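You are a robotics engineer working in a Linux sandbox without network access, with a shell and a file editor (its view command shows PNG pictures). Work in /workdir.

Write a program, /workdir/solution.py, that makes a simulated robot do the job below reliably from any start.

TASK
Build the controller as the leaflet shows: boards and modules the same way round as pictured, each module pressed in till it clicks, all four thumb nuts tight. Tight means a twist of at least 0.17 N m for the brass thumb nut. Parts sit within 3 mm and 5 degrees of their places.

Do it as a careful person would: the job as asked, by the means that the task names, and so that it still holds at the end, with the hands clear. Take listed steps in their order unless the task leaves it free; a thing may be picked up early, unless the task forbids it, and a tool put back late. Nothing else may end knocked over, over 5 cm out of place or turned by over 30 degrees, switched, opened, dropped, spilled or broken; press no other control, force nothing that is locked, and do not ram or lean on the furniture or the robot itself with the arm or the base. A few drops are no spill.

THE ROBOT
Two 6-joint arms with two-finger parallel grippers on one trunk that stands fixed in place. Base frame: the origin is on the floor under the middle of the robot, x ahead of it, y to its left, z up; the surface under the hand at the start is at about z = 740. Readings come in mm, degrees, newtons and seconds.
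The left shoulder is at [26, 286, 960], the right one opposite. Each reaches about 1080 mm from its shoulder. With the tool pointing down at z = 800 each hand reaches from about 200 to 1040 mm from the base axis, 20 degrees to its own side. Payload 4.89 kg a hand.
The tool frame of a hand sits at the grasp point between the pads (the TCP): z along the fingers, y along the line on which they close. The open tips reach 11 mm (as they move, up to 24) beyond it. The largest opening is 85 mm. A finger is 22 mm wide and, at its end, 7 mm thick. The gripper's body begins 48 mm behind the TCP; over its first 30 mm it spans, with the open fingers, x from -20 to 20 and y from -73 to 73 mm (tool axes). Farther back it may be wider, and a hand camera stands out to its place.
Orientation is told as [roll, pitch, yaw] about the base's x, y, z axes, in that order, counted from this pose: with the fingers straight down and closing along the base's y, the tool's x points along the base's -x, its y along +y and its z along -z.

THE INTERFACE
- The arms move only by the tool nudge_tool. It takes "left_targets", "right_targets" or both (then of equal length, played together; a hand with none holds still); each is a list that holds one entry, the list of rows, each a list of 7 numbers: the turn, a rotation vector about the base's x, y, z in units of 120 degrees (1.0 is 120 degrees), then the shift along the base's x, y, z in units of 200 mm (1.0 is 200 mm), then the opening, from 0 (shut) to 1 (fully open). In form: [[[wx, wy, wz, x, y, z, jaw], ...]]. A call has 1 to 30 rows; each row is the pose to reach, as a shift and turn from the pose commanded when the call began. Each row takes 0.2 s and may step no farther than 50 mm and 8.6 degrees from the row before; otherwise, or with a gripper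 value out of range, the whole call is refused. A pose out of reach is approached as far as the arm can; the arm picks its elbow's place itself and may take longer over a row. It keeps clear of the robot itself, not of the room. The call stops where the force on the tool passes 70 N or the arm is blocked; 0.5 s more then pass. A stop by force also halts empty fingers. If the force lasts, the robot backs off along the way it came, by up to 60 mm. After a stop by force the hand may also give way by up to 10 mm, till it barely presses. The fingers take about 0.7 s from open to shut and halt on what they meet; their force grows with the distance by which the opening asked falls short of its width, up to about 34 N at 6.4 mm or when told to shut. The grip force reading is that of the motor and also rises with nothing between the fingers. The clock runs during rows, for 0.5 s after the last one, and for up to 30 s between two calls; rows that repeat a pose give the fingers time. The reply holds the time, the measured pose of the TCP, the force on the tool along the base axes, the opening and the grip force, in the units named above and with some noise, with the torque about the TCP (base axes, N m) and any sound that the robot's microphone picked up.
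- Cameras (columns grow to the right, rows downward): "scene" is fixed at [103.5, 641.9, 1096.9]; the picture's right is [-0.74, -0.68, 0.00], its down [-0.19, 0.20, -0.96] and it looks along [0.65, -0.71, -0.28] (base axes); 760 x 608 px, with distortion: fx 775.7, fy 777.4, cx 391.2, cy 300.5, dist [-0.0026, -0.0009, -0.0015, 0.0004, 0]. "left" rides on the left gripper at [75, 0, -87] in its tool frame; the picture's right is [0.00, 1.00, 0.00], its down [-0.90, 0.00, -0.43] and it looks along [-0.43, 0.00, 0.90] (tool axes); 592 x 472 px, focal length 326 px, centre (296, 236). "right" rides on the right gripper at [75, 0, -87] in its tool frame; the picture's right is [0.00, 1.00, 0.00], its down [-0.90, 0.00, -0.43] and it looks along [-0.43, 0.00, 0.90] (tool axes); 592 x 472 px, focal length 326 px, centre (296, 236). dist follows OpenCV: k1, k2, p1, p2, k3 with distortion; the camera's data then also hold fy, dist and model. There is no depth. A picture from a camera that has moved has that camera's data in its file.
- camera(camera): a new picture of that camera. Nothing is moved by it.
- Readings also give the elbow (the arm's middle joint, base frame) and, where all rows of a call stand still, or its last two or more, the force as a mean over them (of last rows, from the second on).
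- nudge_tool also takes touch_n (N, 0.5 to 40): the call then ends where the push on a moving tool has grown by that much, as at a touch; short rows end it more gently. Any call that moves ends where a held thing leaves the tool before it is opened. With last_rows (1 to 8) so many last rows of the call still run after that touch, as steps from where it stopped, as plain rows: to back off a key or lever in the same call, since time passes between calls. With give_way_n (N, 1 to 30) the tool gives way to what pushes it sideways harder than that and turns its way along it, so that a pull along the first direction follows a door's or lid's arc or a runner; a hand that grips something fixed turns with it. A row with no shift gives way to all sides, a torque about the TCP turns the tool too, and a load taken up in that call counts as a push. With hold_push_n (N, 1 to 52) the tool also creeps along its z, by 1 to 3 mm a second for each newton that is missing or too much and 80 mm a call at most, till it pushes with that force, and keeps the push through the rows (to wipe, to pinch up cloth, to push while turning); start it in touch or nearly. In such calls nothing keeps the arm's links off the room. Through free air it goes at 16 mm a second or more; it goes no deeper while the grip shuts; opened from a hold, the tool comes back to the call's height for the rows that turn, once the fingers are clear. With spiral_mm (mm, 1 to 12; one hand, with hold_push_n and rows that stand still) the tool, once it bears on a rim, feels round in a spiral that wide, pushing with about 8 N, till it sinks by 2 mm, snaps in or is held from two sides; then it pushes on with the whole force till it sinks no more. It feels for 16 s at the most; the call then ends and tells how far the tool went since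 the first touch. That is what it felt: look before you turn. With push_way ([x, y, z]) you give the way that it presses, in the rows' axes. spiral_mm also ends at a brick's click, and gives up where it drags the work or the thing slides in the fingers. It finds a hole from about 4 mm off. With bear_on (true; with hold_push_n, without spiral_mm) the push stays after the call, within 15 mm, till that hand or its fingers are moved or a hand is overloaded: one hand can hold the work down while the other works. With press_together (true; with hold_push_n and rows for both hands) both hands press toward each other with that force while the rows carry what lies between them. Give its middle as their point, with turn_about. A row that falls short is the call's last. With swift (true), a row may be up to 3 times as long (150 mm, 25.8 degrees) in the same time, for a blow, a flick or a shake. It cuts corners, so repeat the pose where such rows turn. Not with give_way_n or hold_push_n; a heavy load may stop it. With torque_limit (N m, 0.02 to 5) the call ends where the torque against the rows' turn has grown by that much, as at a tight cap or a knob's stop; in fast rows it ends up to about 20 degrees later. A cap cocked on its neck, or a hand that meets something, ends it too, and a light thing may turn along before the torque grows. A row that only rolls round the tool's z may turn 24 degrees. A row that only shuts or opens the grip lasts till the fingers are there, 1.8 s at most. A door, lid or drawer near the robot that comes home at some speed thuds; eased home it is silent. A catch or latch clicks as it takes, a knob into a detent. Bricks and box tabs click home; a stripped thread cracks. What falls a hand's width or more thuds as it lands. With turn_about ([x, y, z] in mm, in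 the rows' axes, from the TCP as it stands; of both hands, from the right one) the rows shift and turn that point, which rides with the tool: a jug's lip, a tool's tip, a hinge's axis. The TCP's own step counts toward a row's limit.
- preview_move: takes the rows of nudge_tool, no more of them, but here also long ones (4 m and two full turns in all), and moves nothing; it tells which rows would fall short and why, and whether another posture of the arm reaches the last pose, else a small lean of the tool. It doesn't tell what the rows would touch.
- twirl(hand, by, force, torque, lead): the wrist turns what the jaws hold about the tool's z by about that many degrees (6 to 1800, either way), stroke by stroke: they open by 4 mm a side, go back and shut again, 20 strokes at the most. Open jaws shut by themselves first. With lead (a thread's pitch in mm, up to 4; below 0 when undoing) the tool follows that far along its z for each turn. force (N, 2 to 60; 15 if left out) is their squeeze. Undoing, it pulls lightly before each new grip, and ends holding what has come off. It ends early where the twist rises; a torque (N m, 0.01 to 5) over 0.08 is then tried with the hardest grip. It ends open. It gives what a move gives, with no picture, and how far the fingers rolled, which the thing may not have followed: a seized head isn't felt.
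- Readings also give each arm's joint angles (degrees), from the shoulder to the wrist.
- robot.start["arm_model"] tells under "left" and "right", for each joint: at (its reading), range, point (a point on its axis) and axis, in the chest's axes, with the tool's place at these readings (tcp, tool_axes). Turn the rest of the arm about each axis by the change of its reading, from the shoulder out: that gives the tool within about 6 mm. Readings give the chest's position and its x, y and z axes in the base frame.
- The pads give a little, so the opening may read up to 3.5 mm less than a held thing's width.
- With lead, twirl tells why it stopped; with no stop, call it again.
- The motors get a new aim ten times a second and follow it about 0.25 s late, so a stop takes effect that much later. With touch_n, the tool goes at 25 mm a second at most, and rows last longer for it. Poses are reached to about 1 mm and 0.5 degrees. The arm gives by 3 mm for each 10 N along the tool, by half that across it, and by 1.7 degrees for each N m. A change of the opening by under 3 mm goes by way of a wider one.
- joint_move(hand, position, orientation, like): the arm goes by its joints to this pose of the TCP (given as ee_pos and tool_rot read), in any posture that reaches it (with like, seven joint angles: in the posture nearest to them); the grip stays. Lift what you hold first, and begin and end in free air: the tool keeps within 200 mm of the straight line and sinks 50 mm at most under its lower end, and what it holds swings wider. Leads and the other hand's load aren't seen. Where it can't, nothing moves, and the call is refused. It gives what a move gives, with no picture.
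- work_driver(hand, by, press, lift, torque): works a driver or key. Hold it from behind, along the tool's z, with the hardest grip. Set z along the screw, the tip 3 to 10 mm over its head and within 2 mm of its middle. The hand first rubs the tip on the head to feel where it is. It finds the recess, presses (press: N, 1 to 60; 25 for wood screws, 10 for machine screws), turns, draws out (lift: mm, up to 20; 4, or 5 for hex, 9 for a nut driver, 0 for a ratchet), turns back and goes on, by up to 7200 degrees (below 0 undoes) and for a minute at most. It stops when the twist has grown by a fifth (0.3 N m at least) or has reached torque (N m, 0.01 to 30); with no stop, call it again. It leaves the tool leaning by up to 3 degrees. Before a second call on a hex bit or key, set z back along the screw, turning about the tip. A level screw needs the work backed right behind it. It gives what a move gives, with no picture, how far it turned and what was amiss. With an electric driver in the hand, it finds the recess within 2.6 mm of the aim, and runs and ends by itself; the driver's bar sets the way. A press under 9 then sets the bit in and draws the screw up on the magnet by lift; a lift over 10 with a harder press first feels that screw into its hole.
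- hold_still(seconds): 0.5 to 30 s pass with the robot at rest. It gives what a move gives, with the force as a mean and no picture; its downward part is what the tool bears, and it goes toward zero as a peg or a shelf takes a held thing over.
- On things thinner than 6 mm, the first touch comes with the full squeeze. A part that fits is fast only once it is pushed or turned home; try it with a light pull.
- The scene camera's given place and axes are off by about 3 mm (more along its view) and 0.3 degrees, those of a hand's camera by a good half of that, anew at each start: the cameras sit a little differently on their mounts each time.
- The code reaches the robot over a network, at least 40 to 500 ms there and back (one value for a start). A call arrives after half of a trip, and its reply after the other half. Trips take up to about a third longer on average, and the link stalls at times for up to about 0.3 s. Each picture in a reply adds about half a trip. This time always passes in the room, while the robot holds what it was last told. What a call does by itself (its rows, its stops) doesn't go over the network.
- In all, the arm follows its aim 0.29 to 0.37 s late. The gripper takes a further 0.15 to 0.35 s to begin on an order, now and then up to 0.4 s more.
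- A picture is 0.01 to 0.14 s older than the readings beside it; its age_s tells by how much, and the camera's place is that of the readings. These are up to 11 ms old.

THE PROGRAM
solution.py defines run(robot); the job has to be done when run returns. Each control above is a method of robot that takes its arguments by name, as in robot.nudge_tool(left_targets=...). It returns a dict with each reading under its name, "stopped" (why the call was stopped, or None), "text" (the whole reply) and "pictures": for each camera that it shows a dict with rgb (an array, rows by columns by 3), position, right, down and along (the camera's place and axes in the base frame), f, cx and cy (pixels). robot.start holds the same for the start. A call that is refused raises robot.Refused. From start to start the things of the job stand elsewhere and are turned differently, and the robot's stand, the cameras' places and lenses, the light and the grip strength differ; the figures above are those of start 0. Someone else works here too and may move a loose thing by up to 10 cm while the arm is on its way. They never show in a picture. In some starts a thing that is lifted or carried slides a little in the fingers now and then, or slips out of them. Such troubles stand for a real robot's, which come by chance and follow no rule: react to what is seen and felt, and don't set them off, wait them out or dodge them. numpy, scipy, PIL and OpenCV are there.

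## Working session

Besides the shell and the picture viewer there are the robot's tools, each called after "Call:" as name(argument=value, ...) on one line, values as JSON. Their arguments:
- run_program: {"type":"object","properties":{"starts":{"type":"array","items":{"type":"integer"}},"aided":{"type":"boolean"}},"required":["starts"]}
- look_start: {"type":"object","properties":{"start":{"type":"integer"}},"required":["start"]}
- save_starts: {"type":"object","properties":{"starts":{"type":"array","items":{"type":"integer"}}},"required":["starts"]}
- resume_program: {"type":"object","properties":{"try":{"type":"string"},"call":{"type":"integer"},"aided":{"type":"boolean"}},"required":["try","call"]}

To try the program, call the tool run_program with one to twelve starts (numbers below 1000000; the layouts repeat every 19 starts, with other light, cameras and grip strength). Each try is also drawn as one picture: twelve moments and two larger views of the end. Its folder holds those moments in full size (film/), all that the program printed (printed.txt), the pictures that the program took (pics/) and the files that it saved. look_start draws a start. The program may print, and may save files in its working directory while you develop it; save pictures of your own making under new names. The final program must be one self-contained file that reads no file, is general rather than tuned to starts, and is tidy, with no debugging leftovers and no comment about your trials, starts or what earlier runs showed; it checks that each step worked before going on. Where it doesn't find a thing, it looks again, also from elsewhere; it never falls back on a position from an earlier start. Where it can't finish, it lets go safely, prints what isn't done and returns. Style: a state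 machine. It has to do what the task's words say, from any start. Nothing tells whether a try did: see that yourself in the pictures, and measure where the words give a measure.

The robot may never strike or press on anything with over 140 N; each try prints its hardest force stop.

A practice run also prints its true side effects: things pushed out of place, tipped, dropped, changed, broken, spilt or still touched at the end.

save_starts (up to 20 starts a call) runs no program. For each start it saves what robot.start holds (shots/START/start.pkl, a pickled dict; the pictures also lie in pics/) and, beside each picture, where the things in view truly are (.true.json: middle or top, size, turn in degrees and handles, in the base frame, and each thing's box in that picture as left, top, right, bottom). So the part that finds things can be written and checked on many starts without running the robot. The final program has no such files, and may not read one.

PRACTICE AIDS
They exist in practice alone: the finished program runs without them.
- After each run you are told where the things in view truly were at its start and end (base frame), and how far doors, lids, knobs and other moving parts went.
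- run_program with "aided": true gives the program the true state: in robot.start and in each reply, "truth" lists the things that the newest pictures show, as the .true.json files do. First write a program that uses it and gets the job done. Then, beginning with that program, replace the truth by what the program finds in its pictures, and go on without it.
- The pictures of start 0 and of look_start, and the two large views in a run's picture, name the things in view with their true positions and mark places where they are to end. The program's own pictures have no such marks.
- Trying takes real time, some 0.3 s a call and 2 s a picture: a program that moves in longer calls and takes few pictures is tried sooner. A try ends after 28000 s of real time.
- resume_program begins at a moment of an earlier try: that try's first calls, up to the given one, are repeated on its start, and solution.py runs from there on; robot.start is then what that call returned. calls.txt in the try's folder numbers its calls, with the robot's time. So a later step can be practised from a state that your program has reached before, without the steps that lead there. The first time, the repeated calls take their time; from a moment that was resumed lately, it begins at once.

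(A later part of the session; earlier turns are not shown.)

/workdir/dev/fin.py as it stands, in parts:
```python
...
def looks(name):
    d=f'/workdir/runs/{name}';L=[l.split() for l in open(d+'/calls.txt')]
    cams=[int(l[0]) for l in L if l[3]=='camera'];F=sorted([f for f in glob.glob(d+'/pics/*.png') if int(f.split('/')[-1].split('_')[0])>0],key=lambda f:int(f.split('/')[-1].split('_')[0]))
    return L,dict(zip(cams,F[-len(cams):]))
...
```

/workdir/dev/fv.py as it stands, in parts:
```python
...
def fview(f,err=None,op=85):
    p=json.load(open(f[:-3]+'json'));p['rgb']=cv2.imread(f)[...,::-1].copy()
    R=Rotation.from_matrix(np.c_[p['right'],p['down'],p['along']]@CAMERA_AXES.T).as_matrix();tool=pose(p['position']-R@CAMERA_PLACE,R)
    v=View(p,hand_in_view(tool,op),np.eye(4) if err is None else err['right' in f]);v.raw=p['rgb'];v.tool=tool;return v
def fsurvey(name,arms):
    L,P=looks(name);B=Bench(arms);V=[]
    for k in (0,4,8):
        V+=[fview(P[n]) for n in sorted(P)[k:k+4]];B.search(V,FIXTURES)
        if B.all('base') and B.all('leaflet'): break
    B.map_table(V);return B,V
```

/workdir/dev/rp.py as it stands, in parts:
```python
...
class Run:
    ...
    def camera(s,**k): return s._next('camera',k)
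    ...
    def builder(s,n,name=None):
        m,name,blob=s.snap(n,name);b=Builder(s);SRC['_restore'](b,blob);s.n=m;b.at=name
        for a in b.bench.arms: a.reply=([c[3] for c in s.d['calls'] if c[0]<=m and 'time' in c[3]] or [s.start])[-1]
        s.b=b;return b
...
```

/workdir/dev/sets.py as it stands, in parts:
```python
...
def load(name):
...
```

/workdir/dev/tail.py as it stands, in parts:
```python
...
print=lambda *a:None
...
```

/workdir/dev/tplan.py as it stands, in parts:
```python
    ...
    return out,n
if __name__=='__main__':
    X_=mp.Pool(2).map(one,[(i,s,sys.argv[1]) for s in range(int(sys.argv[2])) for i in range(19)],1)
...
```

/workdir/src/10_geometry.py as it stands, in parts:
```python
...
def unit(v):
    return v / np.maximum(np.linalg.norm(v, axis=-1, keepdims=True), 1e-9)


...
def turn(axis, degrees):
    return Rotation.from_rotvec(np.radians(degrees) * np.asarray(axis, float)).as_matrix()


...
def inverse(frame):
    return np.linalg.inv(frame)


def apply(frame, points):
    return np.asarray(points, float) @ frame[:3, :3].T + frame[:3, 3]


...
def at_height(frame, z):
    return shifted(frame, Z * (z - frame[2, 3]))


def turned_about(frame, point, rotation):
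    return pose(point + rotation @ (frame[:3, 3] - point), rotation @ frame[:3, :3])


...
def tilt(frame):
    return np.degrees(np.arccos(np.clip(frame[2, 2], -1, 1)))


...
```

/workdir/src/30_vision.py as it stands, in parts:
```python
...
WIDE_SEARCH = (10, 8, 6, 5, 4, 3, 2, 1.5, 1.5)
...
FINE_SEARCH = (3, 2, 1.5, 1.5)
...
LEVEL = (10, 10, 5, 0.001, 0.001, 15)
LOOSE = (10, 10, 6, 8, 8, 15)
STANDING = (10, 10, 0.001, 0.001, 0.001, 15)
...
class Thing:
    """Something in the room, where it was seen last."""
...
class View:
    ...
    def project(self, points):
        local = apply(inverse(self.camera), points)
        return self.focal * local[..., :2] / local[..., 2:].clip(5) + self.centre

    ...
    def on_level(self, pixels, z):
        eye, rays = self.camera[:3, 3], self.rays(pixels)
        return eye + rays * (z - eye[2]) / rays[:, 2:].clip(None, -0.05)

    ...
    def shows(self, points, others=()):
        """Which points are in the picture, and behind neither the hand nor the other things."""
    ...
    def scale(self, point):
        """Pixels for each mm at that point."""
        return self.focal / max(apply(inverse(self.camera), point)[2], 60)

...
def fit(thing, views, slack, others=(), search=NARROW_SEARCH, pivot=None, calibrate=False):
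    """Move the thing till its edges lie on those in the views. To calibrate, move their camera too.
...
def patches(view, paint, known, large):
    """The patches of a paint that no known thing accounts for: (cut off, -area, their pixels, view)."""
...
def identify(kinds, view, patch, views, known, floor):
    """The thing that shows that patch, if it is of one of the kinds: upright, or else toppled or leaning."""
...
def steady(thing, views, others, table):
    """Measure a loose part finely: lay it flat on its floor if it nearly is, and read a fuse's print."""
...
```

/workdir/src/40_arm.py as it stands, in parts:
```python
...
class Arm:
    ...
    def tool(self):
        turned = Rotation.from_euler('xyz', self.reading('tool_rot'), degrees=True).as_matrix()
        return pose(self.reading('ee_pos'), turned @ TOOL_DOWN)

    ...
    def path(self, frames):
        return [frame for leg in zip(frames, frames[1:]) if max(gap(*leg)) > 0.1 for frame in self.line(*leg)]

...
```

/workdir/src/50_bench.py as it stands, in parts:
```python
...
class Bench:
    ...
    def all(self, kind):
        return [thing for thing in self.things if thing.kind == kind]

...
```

```bash
cd /workdir; export OMP_NUM_THREADS=1; cat dev/rp.py | head -30; cat > dev/nuts.py <<'E'
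from dev.fv import *
import glob,pickle,sys
from multiprocessing import Pool
def job(name):
    L,P=looks(name);tw=[int(l[0]) for l in L if l[3]=='twirl']
    if not tw: return []
    ns=sorted(P);k0=sum(n<tw[0] for n in ns)-5;out=[]
    for n in ns[k0:]:
        if n>tw[-1] and '3047' not in name and '3045' not in name: break
        v=fview(P[n],op=38)
        for cut,area,patch,_ in patches(v,'yellow',[],False):
            if -area<500: continue
            best=None
            for floor in (742,808):
                pl=v.on_level(patch.mean(0),floor+10)[0];a=-area/v.scale(pl)**2
                if not 250<a<750 or np.linalg.norm(pl-v.camera[:3,3])>260: continue
                t=identify(['nut'],v,patch,[v],[],floor)
                if t and (best is None or t.match.quality>best.match.quality): best=t
            if best: out.append((P[n],best.pose,best.match.quality))
    return out
if __name__=='__main__':
    names=[d.split('/')[-1] for d in sorted(glob.glob('runs/02[0125]_*'))]
    R=sum(Pool(2).map(job,names,1),[]);pickle.dump(R,open('dev/nuts.pkl','wb'));print(len(R))
E
time python -m dev.nuts
```

```text
"""offline replay helpers: r=Run('009_start0'); b=r.builder(callno); v=r.view(n,b)"""
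from dev.geo import *
from dev.data import load_src
import sys,time
SRC=load_src();exec(compile(open('/workdir/dev/tail.py').read(),'/workdir/dev/tail.py','exec'),SRC);SRC.pop('print');globals().update(SRC);cv2.setNumThreads(1)
COL=np.array([(255,0,0),(0,0,255),(0,170,0),(170,0,200),(255,255,0),(255,120,0),(0,0,0),(200,255,255),(130,130,150),(255,150,200),(0,255,255),(150,110,70),(255,0,255)])
def labels(v):
    p=v.paints.astype(np.float32)*np.r_[[1]*7,.9,.95,.8,1.5,.9,1.1];im=np.where(p.max(2)[...,None]>.4,COL[p.argmax(2)],255);im[~v.free]//=2;return im
def draw(v,things,k=1):
    im=up(v.raw.copy(),k)
    for t in things:
        i,_=t.shape.edges(apply(inverse(t.pose),v.camera[:3,3]));P=apply(t.pose,t.shape.points[i]);uv=((v.project(P[v.shows(P,[o for o in things if o is not t])])+.5)*k).astype(int)
        im[uv[:,1],uv[:,0]]=(0,255,255)
        if t.shape.large or k>2: im[uv[:,1]+1,uv[:,0]]=im[uv[:,1],uv[:,0]+1]=(255,0,255)
    return im
def zoom(v,t,r=40,k=4,things=None):
    u=(v.project(t.middle if hasattr(t,'middle') else np.array(t,float))*k).clip(0,v.size*k-1);return cv2.getRectSubPix(draw(v,things if things is not None else [t],k),(2*r*k,2*r*k),(round(u[0])+.5,round(u[1])+.5))
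def fmt(t): return f'{t.kind} {t.middle.round(1)} h{heading(t.pose):.0f} t{tilt(t.pose):.0f}'
def fm(m): return f'({m.paints:.2f},{m.edges:.2f},looks {m.looks:.2f},q {m.quality:.2f},s {m.score:.0f},{m.good})'
class Run:
    class Refused(Exception): pass
    def __init__(s,name):
        s.dir=sorted(glob.glob(f'/workdir/runs/{name}' if '_' in str(name) else f'/workdir/runs/*_start{name}'))[-1];s.d=pickle.load(open(s.dir+'/rec.pkl','rb'));s.start=s.d['start'];s.calls={c[0]:c for c in s.d['calls']};s.n=0
        s.files=dict(zip(sorted(s.d['looks']),sorted([f for f in glob.glob(s.dir+'/pics/*.png') if int(f.split('/')[-1].split('_')[0])>0],key=lambda f:int(f.split('/')[-1].split('_')[0]))[-len(s.d['looks']):]))
    def pic(s,n):
        f=s.files[n];p=json.load(open(f[:-3]+'json'));p['rgb']=cv2.imread(f)[...,::-1].copy();return p
    def _next(s,name,k):
        s.n+=1;c=s.calls[s.n];assert c[1]==name,(s.n,c[1],name);r=dict(c[3])
        if name=='camera': r['pictures']={k['camera']:s.pic(s.n)}
        return r
1403
real	3m5.671s
user	5m57.068s
sys	0m1.704s
```

```bash
cd /workdir; export OMP_NUM_THREADS=1; cat > dev/nuts2.py <<'E'
from dev.fv import *
import pickle
from multiprocessing import Pool
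R=pickle.load(open('dev/nuts.pkl','rb'))
FLIP=turned_about(np.eye(4),7.85*Z,turn(X,180))
def feat(v,P):
    eye=v.camera[:3,3]
    if apply(inverse(P),eye)[2]>7.85: P=P@FLIP
    cosv=-unit(apply(inverse(P),eye))[2]
    a=np.radians(np.arange(0,360,10));ring=np.c_[np.cos(a),np.sin(a),0*a]
    offs=np.array([(x,y,0) for x in np.arange(-1.5,1.6,.25) for y in np.arange(-1.5,1.6,.25)])
    def samp(r): return cv2.remap(v.rgb,np.float32(v.project(apply(P,offs[:,None]+r*ring))),None,cv2.INTER_CUBIC)
    sh=v.shows(apply(P,6*ring))
    S=np.array([samp(r) for r in (5.2,5.6,6,6.4,6.8)])
    L=np.log(S.mean(3).clip(.05))
    d=np.abs(L[0]-L[4]);p=np.ptp(L,axis=0);d2=np.abs(L[1]-L[3])
    c=np.linalg.norm(np.log(S[1].clip(.05)/S[3].clip(.05)),axis=2)
    return [cosv,sh.mean(),v.scale(P[:3,3]),d.mean(1).max(),p.mean(1).max(),np.median(p,1).max(),d2.mean(1).max(),np.median(d2,1).max(),np.median(c,1).max()]
def job(r):
    f,P,q=r;v=fview(f,op=38);t=Thing('nut',P);u=v.project(t.middle);s=v.scale(t.middle)*16
    c=cv2.resize(cv2.getRectSubPix(v.raw,(int(2*s),)*2,tuple(map(float,u))),(110,110),interpolation=cv2.INTER_CUBIC)
    return feat(v,P),c
if __name__=='__main__':
    O=Pool(2).map(job,R,8);F=np.array([o[0] for o in O]);C=[o[1] for o in O];pickle.dump((F,C),open('/tmp/nf.pkl','wb'))
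    ok=np.flatnonzero((F[:,0]>.3)&(F[:,1]>.9));o=ok[np.argsort(-F[ok,5])][:126];ims=[]
    for i in o:
        c=C[i][...,::-1].copy();cv2.putText(c,f'{i} {F[i,5]:.2f}',(1,11),0,.4,(255,255,255),1);cv2.putText(c,R[i][0].split('start')[1][:4]+f' {tilt(R[i][1]):.0f}',(1,106),0,.4,(255,255,255),1);ims.append(c)
    cv2.imwrite('v/nuts.png',np.vstack([np.hstack(ims[i:i+14]) for i in range(0,126,14)]));print(len(ok),np.percentile(F[ok,5],[10,50,90,95,98]))
E
time python -m dev.nuts2
```

```text
1305 [0.07 0.14 0.23 0.27 0.34]
real	1m27.315s
user	2m33.373s
sys	0m17.852s
```

View /workdir/v/nuts.png

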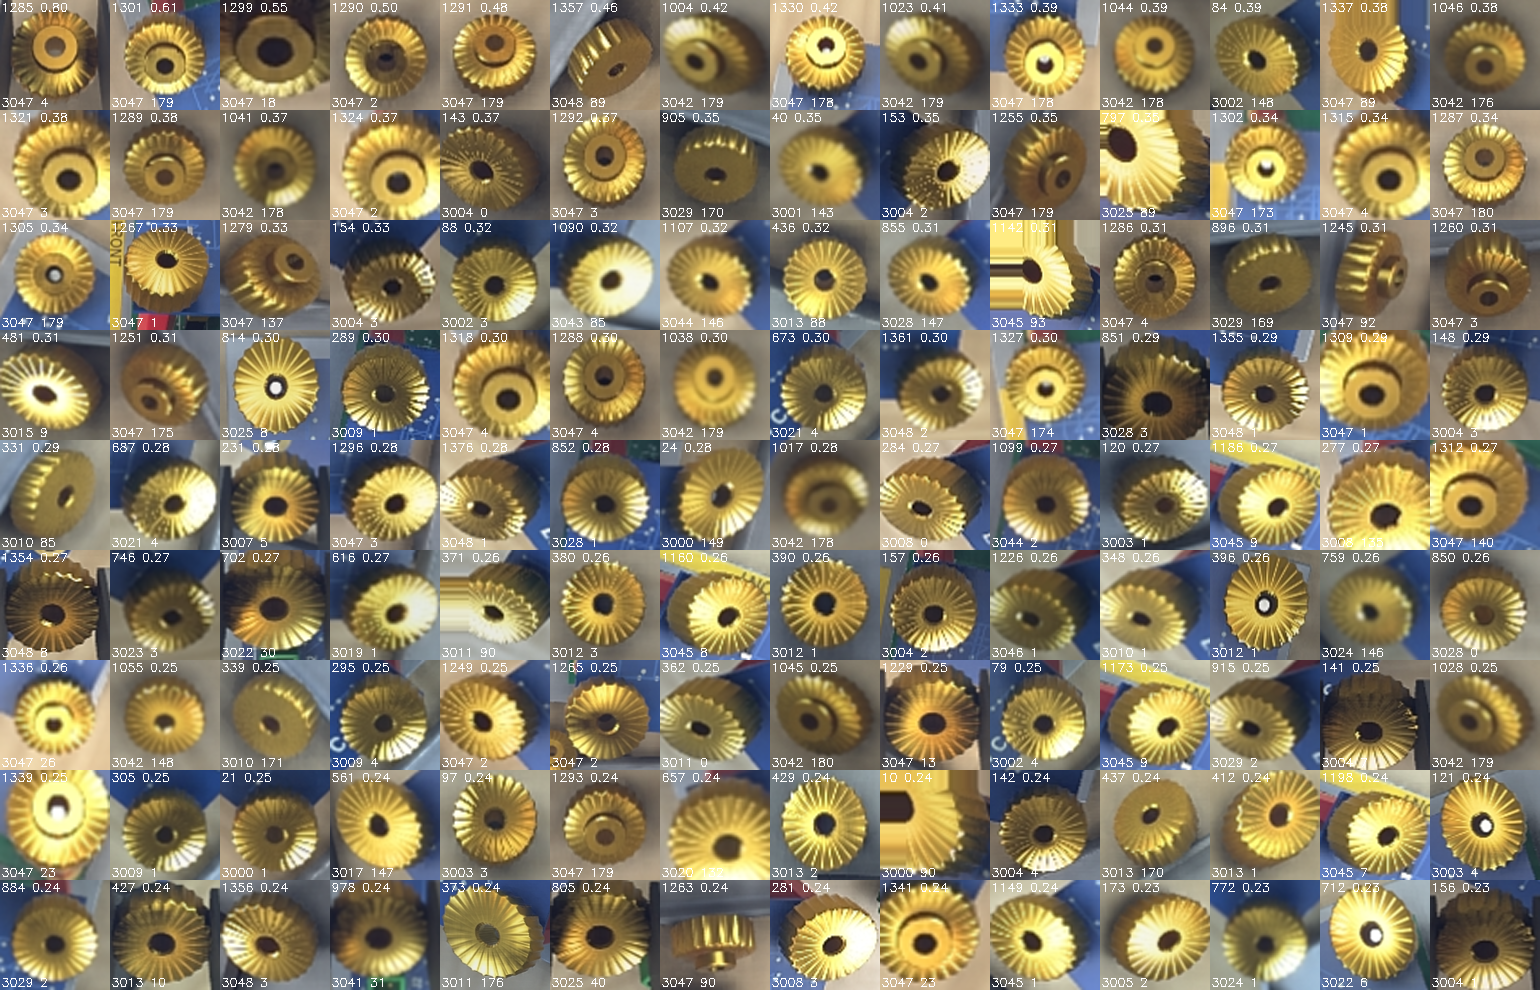

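```bash
cd /workdir; export OMP_NUM_THREADS=1; cat > dev/nuts3.py <<'E'
from dev.fv import *
import pickle
from multiprocessing import Pool
R=pickle.load(open('dev/nuts.pkl','rb'))
FLIP=turned_about(np.eye(4),7.85*Z,turn(X,180))
def job(r):
    f,P,q=r;v=fview(f,op=38);eye=v.camera[:3,3]
    if apply(inverse(P),eye)[2]<7.85: P=P@FLIP
    g=np.mgrid[-14:14.1:.25,-14:14.1:.25].transpose(1,2,0)
    pts=apply(P,np.dstack([g,np.full(g.shape[:2],14.)]))
    return cv2.remap(v.rgb,np.float32(v.project(pts)),None,cv2.INTER_CUBIC)
if __name__=='__main__':
    pickle.dump(Pool(2).map(job,R,8),open('/tmp/faces.pkl','wb'))
E
python -m dev.nuts3
cat > /tmp/nf.py <<'E'
import pickle,cv2,numpy as np
R=pickle.load(open('dev/nuts.pkl','rb'));F,C=pickle.load(open('/tmp/nf.pkl','rb'));A=pickle.load(open('/tmp/faces.pkl','rb'))
g=np.mgrid[-8:8.1:.25,-8:8.1:.25];rad=np.hypot(*g).clip(.01)
def score(a):
    light=np.log(a.mean(2).clip(.05))
    hole=np.float32(np.sign(rad-3)*(abs(rad-3)<1.3)/rad)
    x,y=cv2.minMaxLoc(cv2.matchTemplate(light[8:-8,8:-8],hole,cv2.TM_CCOEFF))[3]
    gr=np.array(np.gradient(cv2.GaussianBlur(light[8+y:8+y+65,8+x:8+x+65],(0,0),1)))
    r=np.abs((gr*g).sum(0)/rad);t=np.abs((gr[0]*g[1]-gr[1]*g[0])/rad);m=abs(rad-6)<1
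    return r[m].mean(),t[m].mean()
S=np.array([score(a) for a in A]);s=(S[:,0])/(S[:,1]+.005)
ok=np.flatnonzero((F[:,0]>.55)&(F[:,1]>.9));o=ok[np.argsort(-s[ok])][:112];ims=[]
for i in o:
    c=C[i][...,::-1].copy();cv2.putText(c,f'{i} {s[i]:.2f}',(1,11),0,.4,(255,255,255),1);cv2.putText(c,R[i][0].split('start')[1][:4]+f' {np.degrees(np.arccos(R[i][1][2,2])):.0f} {S[i,0]*100:.1f}',(1,106),0,.4,(255,255,255),1);ims.append(c)
cv2.imwrite('v/nuts.png',np.vstack([np.hstack(ims[i:i+14]) for i in range(0,112,14)]));print(len(ok),np.percentile(s[ok],[10,50,90,95,98]))
E
python /tmp/nf.py
```

```text
1270 [0.46915104 0.71260685 1.18566325 1.45644353 1.89125939]
```

View /workdir/v/nuts.png

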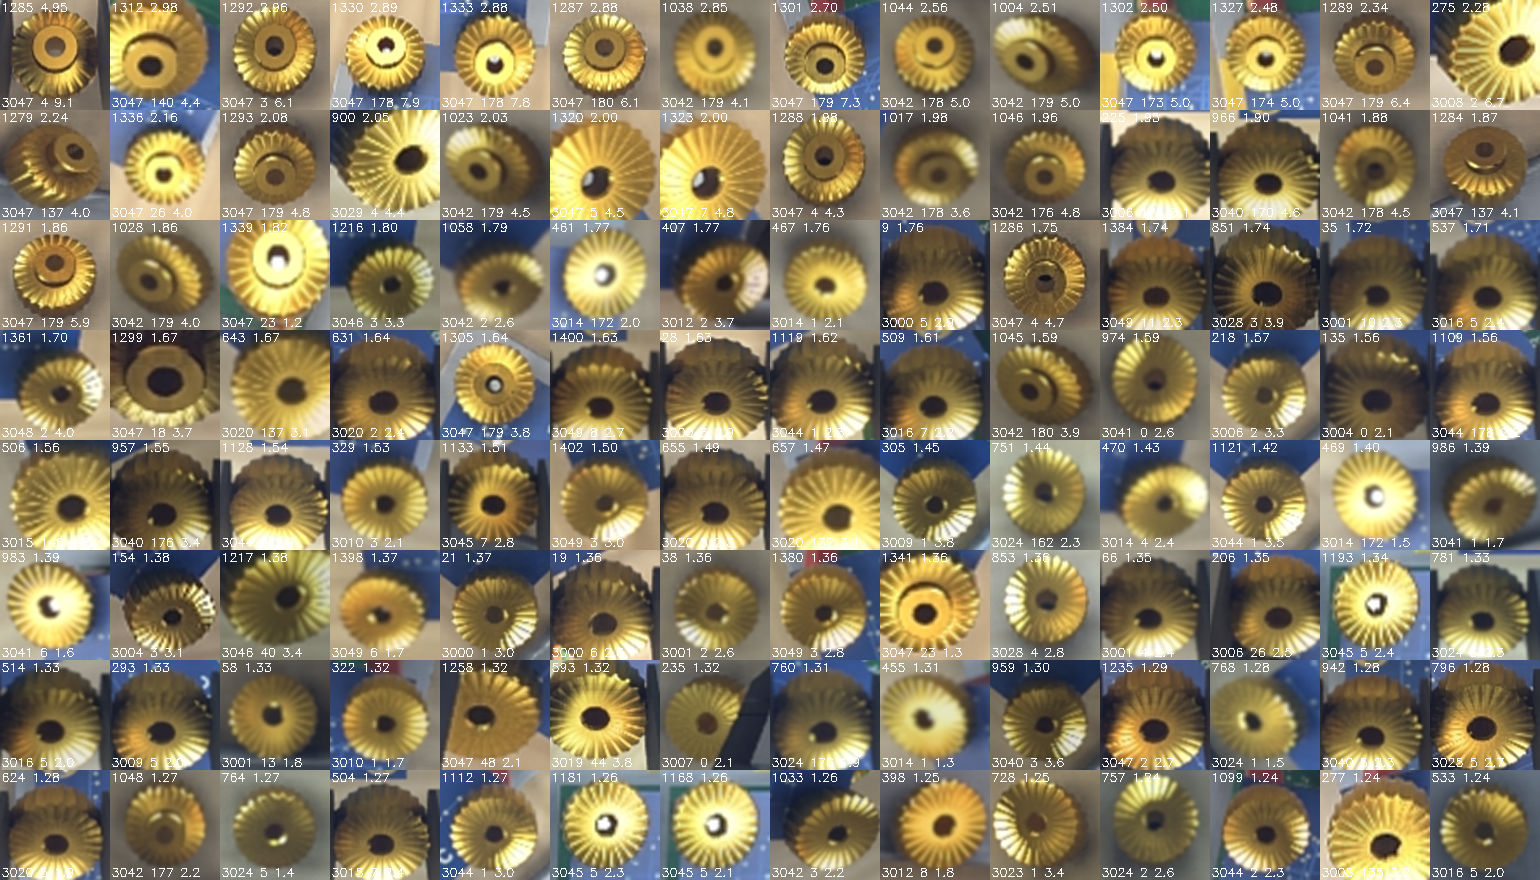

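```bash
cd /workdir; export OMP_NUM_THREADS=1; cat > /tmp/nf.py <<'E'
import pickle,cv2,numpy as np
from scipy.ndimage import gaussian_filter1d as gf
R=pickle.load(open('dev/nuts.pkl','rb'));F,C=pickle.load(open('/tmp/nf.pkl','rb'));A=pickle.load(open('/tmp/faces.pkl','rb'))
g=np.mgrid[-8:8.1:.25,-8:8.1:.25];rad=np.hypot(*g).clip(.01)
def score(a):
    light=np.log(a.mean(2).clip(.05))
    hole=np.float32(np.sign(rad-3)*(abs(rad-3)<1.3)/rad)
    x,y=cv2.minMaxLoc(cv2.matchTemplate(light[8:-8,8:-8],hole,cv2.TM_CCOEFF))[3]
    p=cv2.warpPolar(light,(40,120),(x+40,y+40),40,cv2.INTER_LINEAR)
    p=gf(p,3,axis=0,mode='wrap')
    k=4;c=np.abs(p[:,22-k:27-k]-2*p[:,22:27]+p[:,22+k:27+k]).max(1)
    return c.mean(),np.median(c)
S=np.array([score(a) for a in A]);s=S[:,0]
z=np.array([(r[1]@[0,0,6.35,1])[2] for r in R]);q=np.array([r[2] for r in R])
ok=np.flatnonzero((F[:,0]>.55)&(F[:,1]>.9)&(q>.45)&((abs(z-749)<8)|(abs(z-813)<7)));o=ok[np.argsort(-s[ok])][:84];ims=[]
for i in o:
    c=C[i][...,::-1].copy();cv2.putText(c,f'{i} {s[i]:.2f}',(1,11),0,.4,(255,255,255),1);cv2.putText(c,R[i][0].split('start')[1][:4]+f' {np.degrees(np.arccos(R[i][1][2,2])):.0f} {F[i,2]:.1f}',(1,106),0,.4,(255,255,255),1);ims.append(c)
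cv2.imwrite('v/nuts.png',np.vstack([np.hstack(ims[i:i+14]) for i in range(0,84,14)]));print(len(ok),np.percentile(s[ok],[10,50,90,95,98]))
E
python /tmp/nf.py
```

```text
1000 [0.03326515 0.05649103 0.11192088 0.14204203 0.2866169 ]
```

View /workdir/v/nuts.png

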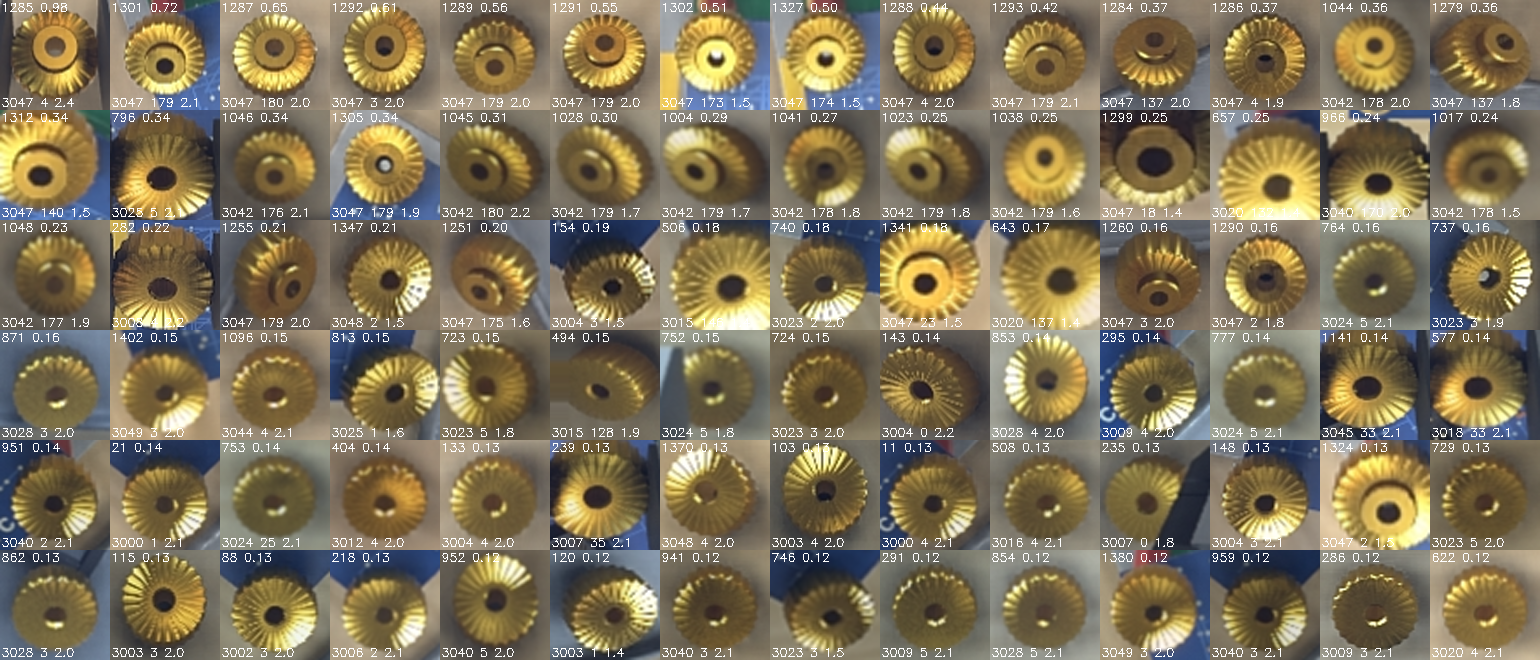

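```bash
cd /workdir; export OMP_NUM_THREADS=1; cat > dev/nuts4.py <<'E'
from dev.fv import *
import pickle
from multiprocessing import Pool
R=pickle.load(open('dev/nuts.pkl','rb'))
FLIP=turned_about(np.eye(4),7.85*Z,turn(X,180))
arms=Run('019_start*').builder(0).bench.arms if 0 else None
def calib(name):
    L,P=looks(name);B,V=fsurvey(name,[]);ns=sorted(P)[len(V):len(V)+12];err=[np.eye(4),np.eye(4)];base=B.all('base')[0]
    for k in (0,6):
        vs=[fview(P[n],err) for n in ns[k:k+6]]
        fit(base,vs,LEVEL,search=(16,12,10));fit(base,vs,LEVEL,search=WIDE_SEARCH,calibrate=True);base.pose=at_height(base.pose,740);fit(base,vs,STANDING,search=FINE_SEARCH,calibrate=True)
    return err
def job(name):
    err=calib(name);L,P=looks(name);fs=[P[n] for n in sorted(P)];out=[]
    S=[r for r in R if name in r[0]]
    for f,Pz,q in S:
        prev=fs[fs.index(f)-1];m=apply(Pz,6.35*Z)
        if m[2]>770 or q<.4: continue
        v=fview(f,err,38);u=v.project(m)
        if abs(u[0]-296)>70 or np.linalg.norm(m-v.tool[:3,3])>90: continue
        vs=[fview(prev,err,38),v];t=Thing('nut',Pz)
        if not vs[0].shows(m[None]).all(): continue
        fit(t,vs,LOOSE);fit(t,vs,LOOSE);steady(t,vs,[],740)
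        out.append((prev,f,err,t.pose))
    return out
if __name__=='__main__':
    names=sorted({r[0].split('/')[3] for r in R})
    O=sum(Pool(2).map(job,names,1),[]);pickle.dump(O,open('dev/nutpairs.pkl','wb'));print(len(O))
E
time python -m dev.nuts4
cat > dev/nuts5.py <<'E'
from dev.fv import *
import pickle
from multiprocessing import Pool
from scipy.ndimage import gaussian_filter1d as gf
R=pickle.load(open('dev/nutpairs.pkl','rb'))
FLIP=turned_about(np.eye(4),7.85*Z,turn(X,180))
def rough(v,P,z,radii):
    a=np.radians(np.arange(0,360,3));ring=np.c_[np.cos(a),np.sin(a),0*a]
    L=np.log(cv2.remap(v.rgb,np.float32(v.project(apply(P,radii[:,None,None]*ring+z*Z))),None,cv2.INTER_CUBIC).mean(2).clip(.05))
    L=L.reshape(len(radii),-1,10).mean(2)
    return np.abs(L[:-4]-2*L[2:-2]+L[4:]).max(0).mean()
def job(r):
    vs=[fview(f,r[2],38) for f in r[:2]];P=r[3];s=[];cs=[]
    if apply(inverse(P),vs[1].camera[:3,3])[2]<7.85: P=P@FLIP
    for v in vs:
        s.append([rough(v,P,12.7,np.arange(4.5,8.6,.5)),rough(v,P,12.7,np.arange(5,8.1,.5)),rough(v,P,13.7,np.arange(5,8.1,.5)),unit(apply(inverse(P),v.camera[:3,3]))[2]])
        u=v.project(apply(P,6*Z));k=v.scale(P[:3,3])*16;cs.append(cv2.resize(cv2.getRectSubPix(v.raw,(int(2*k),)*2,tuple(map(float,u))),(110,110),interpolation=cv2.INTER_CUBIC))
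    return s,np.hstack(cs)
if __name__=='__main__':
    O=Pool(2).map(job,R,8);S=np.array([o[0] for o in O]);s=S[:,:,1].mean(1);ims=[]
    for i in np.argsort(-s)[:42]:
        c=O[i][1][...,::-1].copy();cv2.putText(c,f'{i} {S[i,0,1]:.2f} {S[i,1,1]:.2f} | {S[i,:,0].mean():.2f} {S[i,:,2].mean():.2f}',(1,11),0,.4,(255,255,255),1);cv2.putText(c,R[i][0].split('start')[1][:4]+f' t{tilt(R[i][3]):.0f} z{apply(R[i][3],6.35*Z)[2]:.1f} c{S[i,0,3]:.1f} {S[i,1,3]:.1f}',(1,106),0,.4,(255,255,255),1);ims.append(c)
    cv2.imwrite('v/nuts.png',np.vstack([np.hstack(ims[i:i+7]) for i in range(0,42,7)]));print(np.percentile(s,[10,50,80]))
E
python -m dev.nuts5
```

```text
206
[0.03 0.05 0.07]
real	3m33.110s
user	6m41.117s
sys	0m6.125s
```

View /workdir/v/nuts.png

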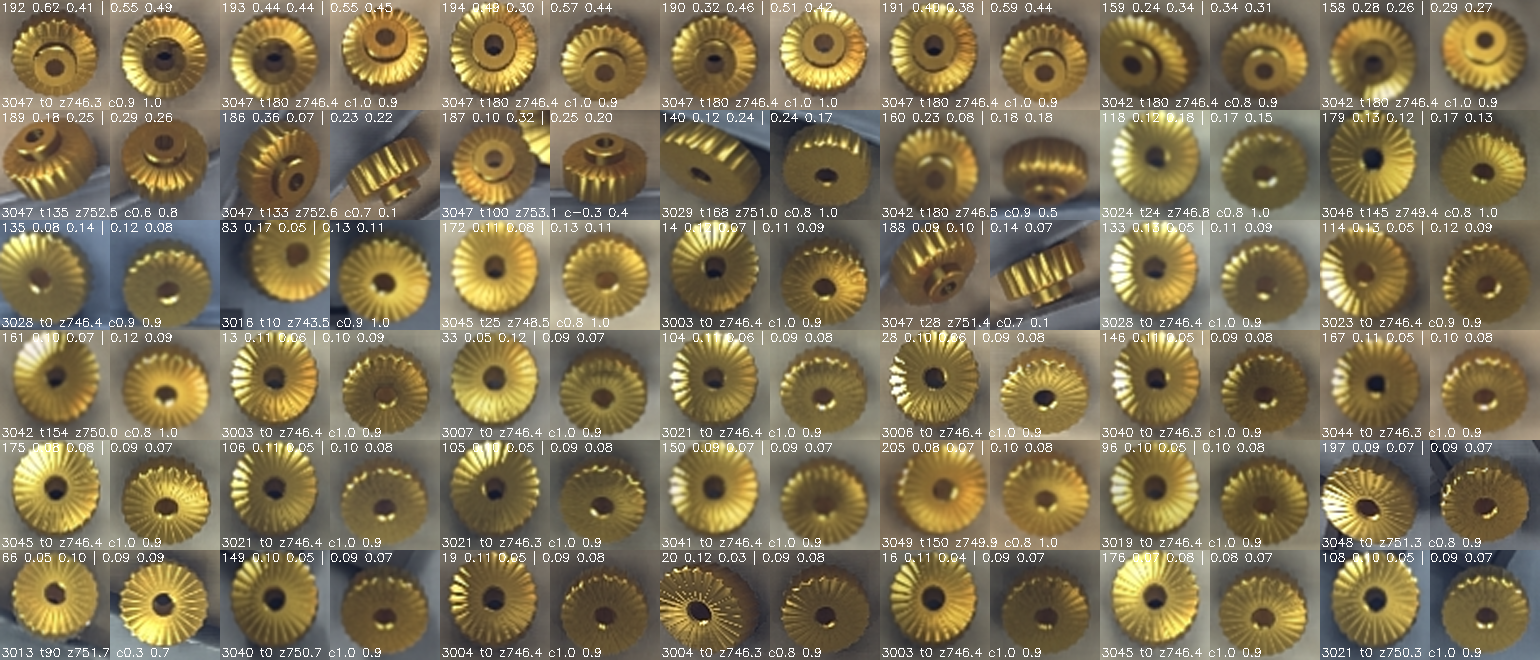

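```bash
cd /workdir; export OMP_NUM_THREADS=1; cat > /tmp/sink.py <<'E'
import sys;sys.path.insert(0,'/workdir')
from dev.fin import *
def tz(f):
    j=json.load(open(f[:-3]+'json'));R=np.c_[j['right'],j['down'],j['along']]@np.array([[0,1,0],[-.903,0,-.43],[-.43,0,.903]]);return (j['position']-R@[75,0,-87])
for d in sorted(glob.glob('runs/02[0125]_*')):
    L,P=looks(d.split('/')[-1]);ns=sorted(P);seen=[];out=[]
    for l in L:
        if l[3]=='twirl':
            k=sum(n<int(l[0]) for n in ns)
            if k not in seen:
                seen.append(k);a,b=tz(P[ns[k-2]]),tz(P[ns[k-1]]);out.append(f'{a[2]:.1f}/{b[2]-38-(a[2]-31):.1f}')
    print(d[-4:],*out)
E
python /tmp/sink.py; cat runs/025_start3045/printed.txt; wc -l runs/025_start3045/calls.txt; python -m dev.fin 025_start3045 $(( $(wc -l < runs/025_start3045/calls.txt) - 150 )) 2000 | cut -c1-200 | head -70
```

```text
3000 865.4/4.8 865.2/1.8 866.0/1.4 864.5/4.3
3001 864.1/1.1 865.2/3.0 865.7/3.3 864.3/4.4
3002 864.2/3.8 865.4/2.6 864.3/4.2 871.3/1.3
3003 864.2/4.5 863.9/4.5 867.4/1.6 871.0/0.2
3004 866.9/3.5 865.0/4.5 864.9/3.8 865.9/3.7
3005 867.0/0.2 864.3/3.6 869.5/2.3 864.7/3.6
3006 867.4/2.7 863.8/3.2 869.6/-2.4 866.3/2.4
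3007 863.7/6.8 866.6/2.5 865.9/2.4 864.0/8.3
3008 867.7/0.3 866.7/2.2 864.8/4.2 865.3/4.4
3009 864.3/2.0 864.4/3.9 868.5/6.1 870.9/2.8
3010 865.1/3.5 866.4/3.3 871.1/2.9 866.0/2.9
3011 867.8/1.5 864.1/0.9 867.5/0.7 866.7/0.2
3012 865.6/4.4 866.4/2.3 867.5/7.1 863.8/5.1
3013 864.5/4.9 864.6/2.6 868.4/3.2 865.4/6.1
3014 866.1/2.1 866.8/2.6 864.4/4.8 865.5/3.4
3015 865.5/3.6 865.0/3.1 863.8/4.5 863.8/2.0
3016 866.0/2.7 864.8/2.6 871.2/0.2 870.5/0.3
3017 863.0/6.4 865.3/4.1 868.6/1.2 864.3/4.9
3018 865.6/4.0 866.0/2.3 865.4/3.3 866.1/2.4
3019 867.4/2.5 864.1/0.1 865.2/2.0 867.4/2.7
3020 864.4/4.6 865.3/3.2 865.0/3.7 863.9/4.6
3021 864.7/9.3 865.9/4.0 866.3/2.4 867.3/3.5
3022 867.7/1.5 863.7/5.8 864.3/4.3 869.3/0.5
3023 867.1/1.9 864.9/2.4 864.2/4.4 865.8/2.3
3024 864.6/3.9 865.5/1.4 869.1/1.9 864.7/3.0
3025 865.6/2.4 863.2/6.0 866.4/2.9 866.9/2.7
3026 866.7/3.2 865.0/3.3 865.2/2.6 864.1/3.6
3027
3028 865.8/3.3 866.3/3.3 864.8/5.2 870.0/3.9
3029 865.0/5.4 866.5/1.7 868.5/5.3 867.5/0.9
3030 864.9/2.9 865.9/3.1 866.7/4.4 863.3/6.3
3040 866.2/0.7 864.7/1.5 870.4/-2.0 866.4/1.2
3041 866.2/2.3 863.9/4.5 865.3/1.5 868.6/2.1
3042 868.4/4.5 864.5/4.8 866.4/1.6 866.9/1.2
3043 865.0/4.1 866.1/2.0 869.8/2.8 864.5/3.5
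3044 865.8/1.0 863.7/5.2 868.1/1.4 864.4/3.4
3045 866.2/1.5 862.4/7.3 867.2/2.3
3046 865.9/3.1 865.1/4.7 866.1/2.1 866.4/3.2
3047 865.1/3.2 865.3/2.4 866.1/2.4 866.5/-3.1 872.0/-6.9 872.1/-4.8 874.2/-8.6 872.6/-6.5 873.1/-7.1
3048 863.8/5.9 864.7/4.4 870.8/2.1 864.6/3.3
3049 864.5/3.3 864.8/4.2 863.9/4.3 864.5/4.9
Setback in approach: the spacer is no longer where it was
Setback in carry: stopped in row 9 (right hand): the held thing left the tool; the commanded pose is now the measured one
Setback in sweep: no nut is to be seen
Setback in approach: no hand can get at the nut
Setback in look_nearby: the right arm has no place to look from
Setback in sweep: no nut is to be seen
Setback in sweep: no nut is to be seen
Setback in sweep: no nut is to be seen
Setback in approach: no hand can get at the nut
Setback in look_nearby: the right arm has no place to look from
Setback in sweep: no nut is to be seen
Setback in sweep: no nut is to be seen
Setback in sweep: no nut is to be seen
Setback in approach: no hand can get at the nut
Setback in look_nearby: the right arm has no place to look from
Setback in sweep: no nut is to be seen
Setback in sweep: no nut is to be seen
Setback in sweep: no nut is to be seen
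Setback in approach: no hand can get at the nut
Setback in look_nearby: the right arm has no place to look from
Not done: nut, radio, processor, plug, plug
1082 runs/025_start3045/calls.txt
932:2.1 
#933 CAM 996_right.png tool [ 910.6 -408.6  941.7]
 934:1.7 
#935 CAM 998_right.png tool [ 929.7 -364.   902.1]
 936:2.5 
#937 CAM 1000_right.png tool [1001.4 -234.1  934.4]
 938:2.4 
#939 CAM 1002_right.png tool [ 883.1 -194.7  945.2]
 940:2.1 
#941 CAM 1004_right.png tool [ 727.9 -150.7  938.5]
 942:2.3 
#943 CAM 1006_right.png tool [ 550.4 -150.9  939.6]
 944:2.2 
#945 CAM 1008_right.png tool [ 368.6 -151.1  940.3]
 946:2.3 
#947 CAM 1010_right.png tool [341.9  56.7 945. ]
 948:2.4 
#949 CAM 1012_right.png tool [547.9 105.  935.6]
 950:2.2 
#951 CAM 1014_right.png tool [703.9  55.5 946.8]
 952:2.3 
#953 CAM 1016_right.png tool [ 8.494e+02 -7.000e-01  9.332e+02]
 954:4.0 955:4.0 
#956 CAM 1019_left.png tool [1003.8  349.6  930.6]
 957:2.6 
#958 CAM 1021_left.png tool [883.4 313.1 944.1]
 959:2.2 
#960 CAM 1023_left.png tool [729.3 265.4 937.3]
 961:2.3 
#962 CAM 1025_left.png tool [548.6 267.7 941.1]
 963:2.1 
#964 CAM 1027_left.png tool [367.3 266.4 937.7]
 965:4.0 966:1.9 
#967 CAM 1030_right.png tool [ 451.6 -343.4  967.2]
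 968:2.4 
#969 CAM 1032_right.png tool [ 650.2 -347.9  969.3]
 970:2.3 
#971 CAM 1034_right.png tool [ 842.7 -349.7  970. ]
 972:1.7 
#973 CAM 1036_right.png tool [ 905.4 -348.4  947.5]
 974:4.4 
#975 CAM 1038_right.png tool [ 862.3 -203.3  915. ]
 976:4.3 
#977 CAM 1040_right.png tool [785.7 -67.2 975.8]
 978:1.9 
#979 CAM 1042_right.png tool [646.4 -66.1 970.2]
 980:2.3 
#981 CAM 1044_right.png tool [446.2 -66.5 969. ]
 982:2.7 983:2.1 
#984 CAM 1047_left.png tool [448.8 210.7 964.6]
 985:2.3 
#986 CAM 1049_left.png tool [648.2 212.9 969.3]
 987:2.0 
#988 CAM 1052_left.png tool [785.5 214.9 972.7]
 989:3.7 990:2.3 
#991 CAM 1055_right.png tool [ 405.7 -384.7  917.4]
 992:3.1 
#993 CAM 1057_right.png tool [ 577.1 -382.7  919.9]
 994:2.3 
#995 CAM 1059_right.png tool [ 745.3 -380.3  920.4]
 996:2.0 
#997 CAM 1061_right.png tool [ 875.1 -412.5  929.5]
 998:2.1 
#999 CAM 1063_right.png tool [ 950.8 -361.   911.1]
 1000:2.2 
#1001 CAM 1065_right.png tool [ 993.  -216.4  916.5]
 1002:2.8 
#1003 CAM 1067_right.png tool [ 873.4 -178.9  925.4]
 1004:2.2 
#1005 CAM 1069_right.png tool [ 744.8 -144.2  916.3]
```

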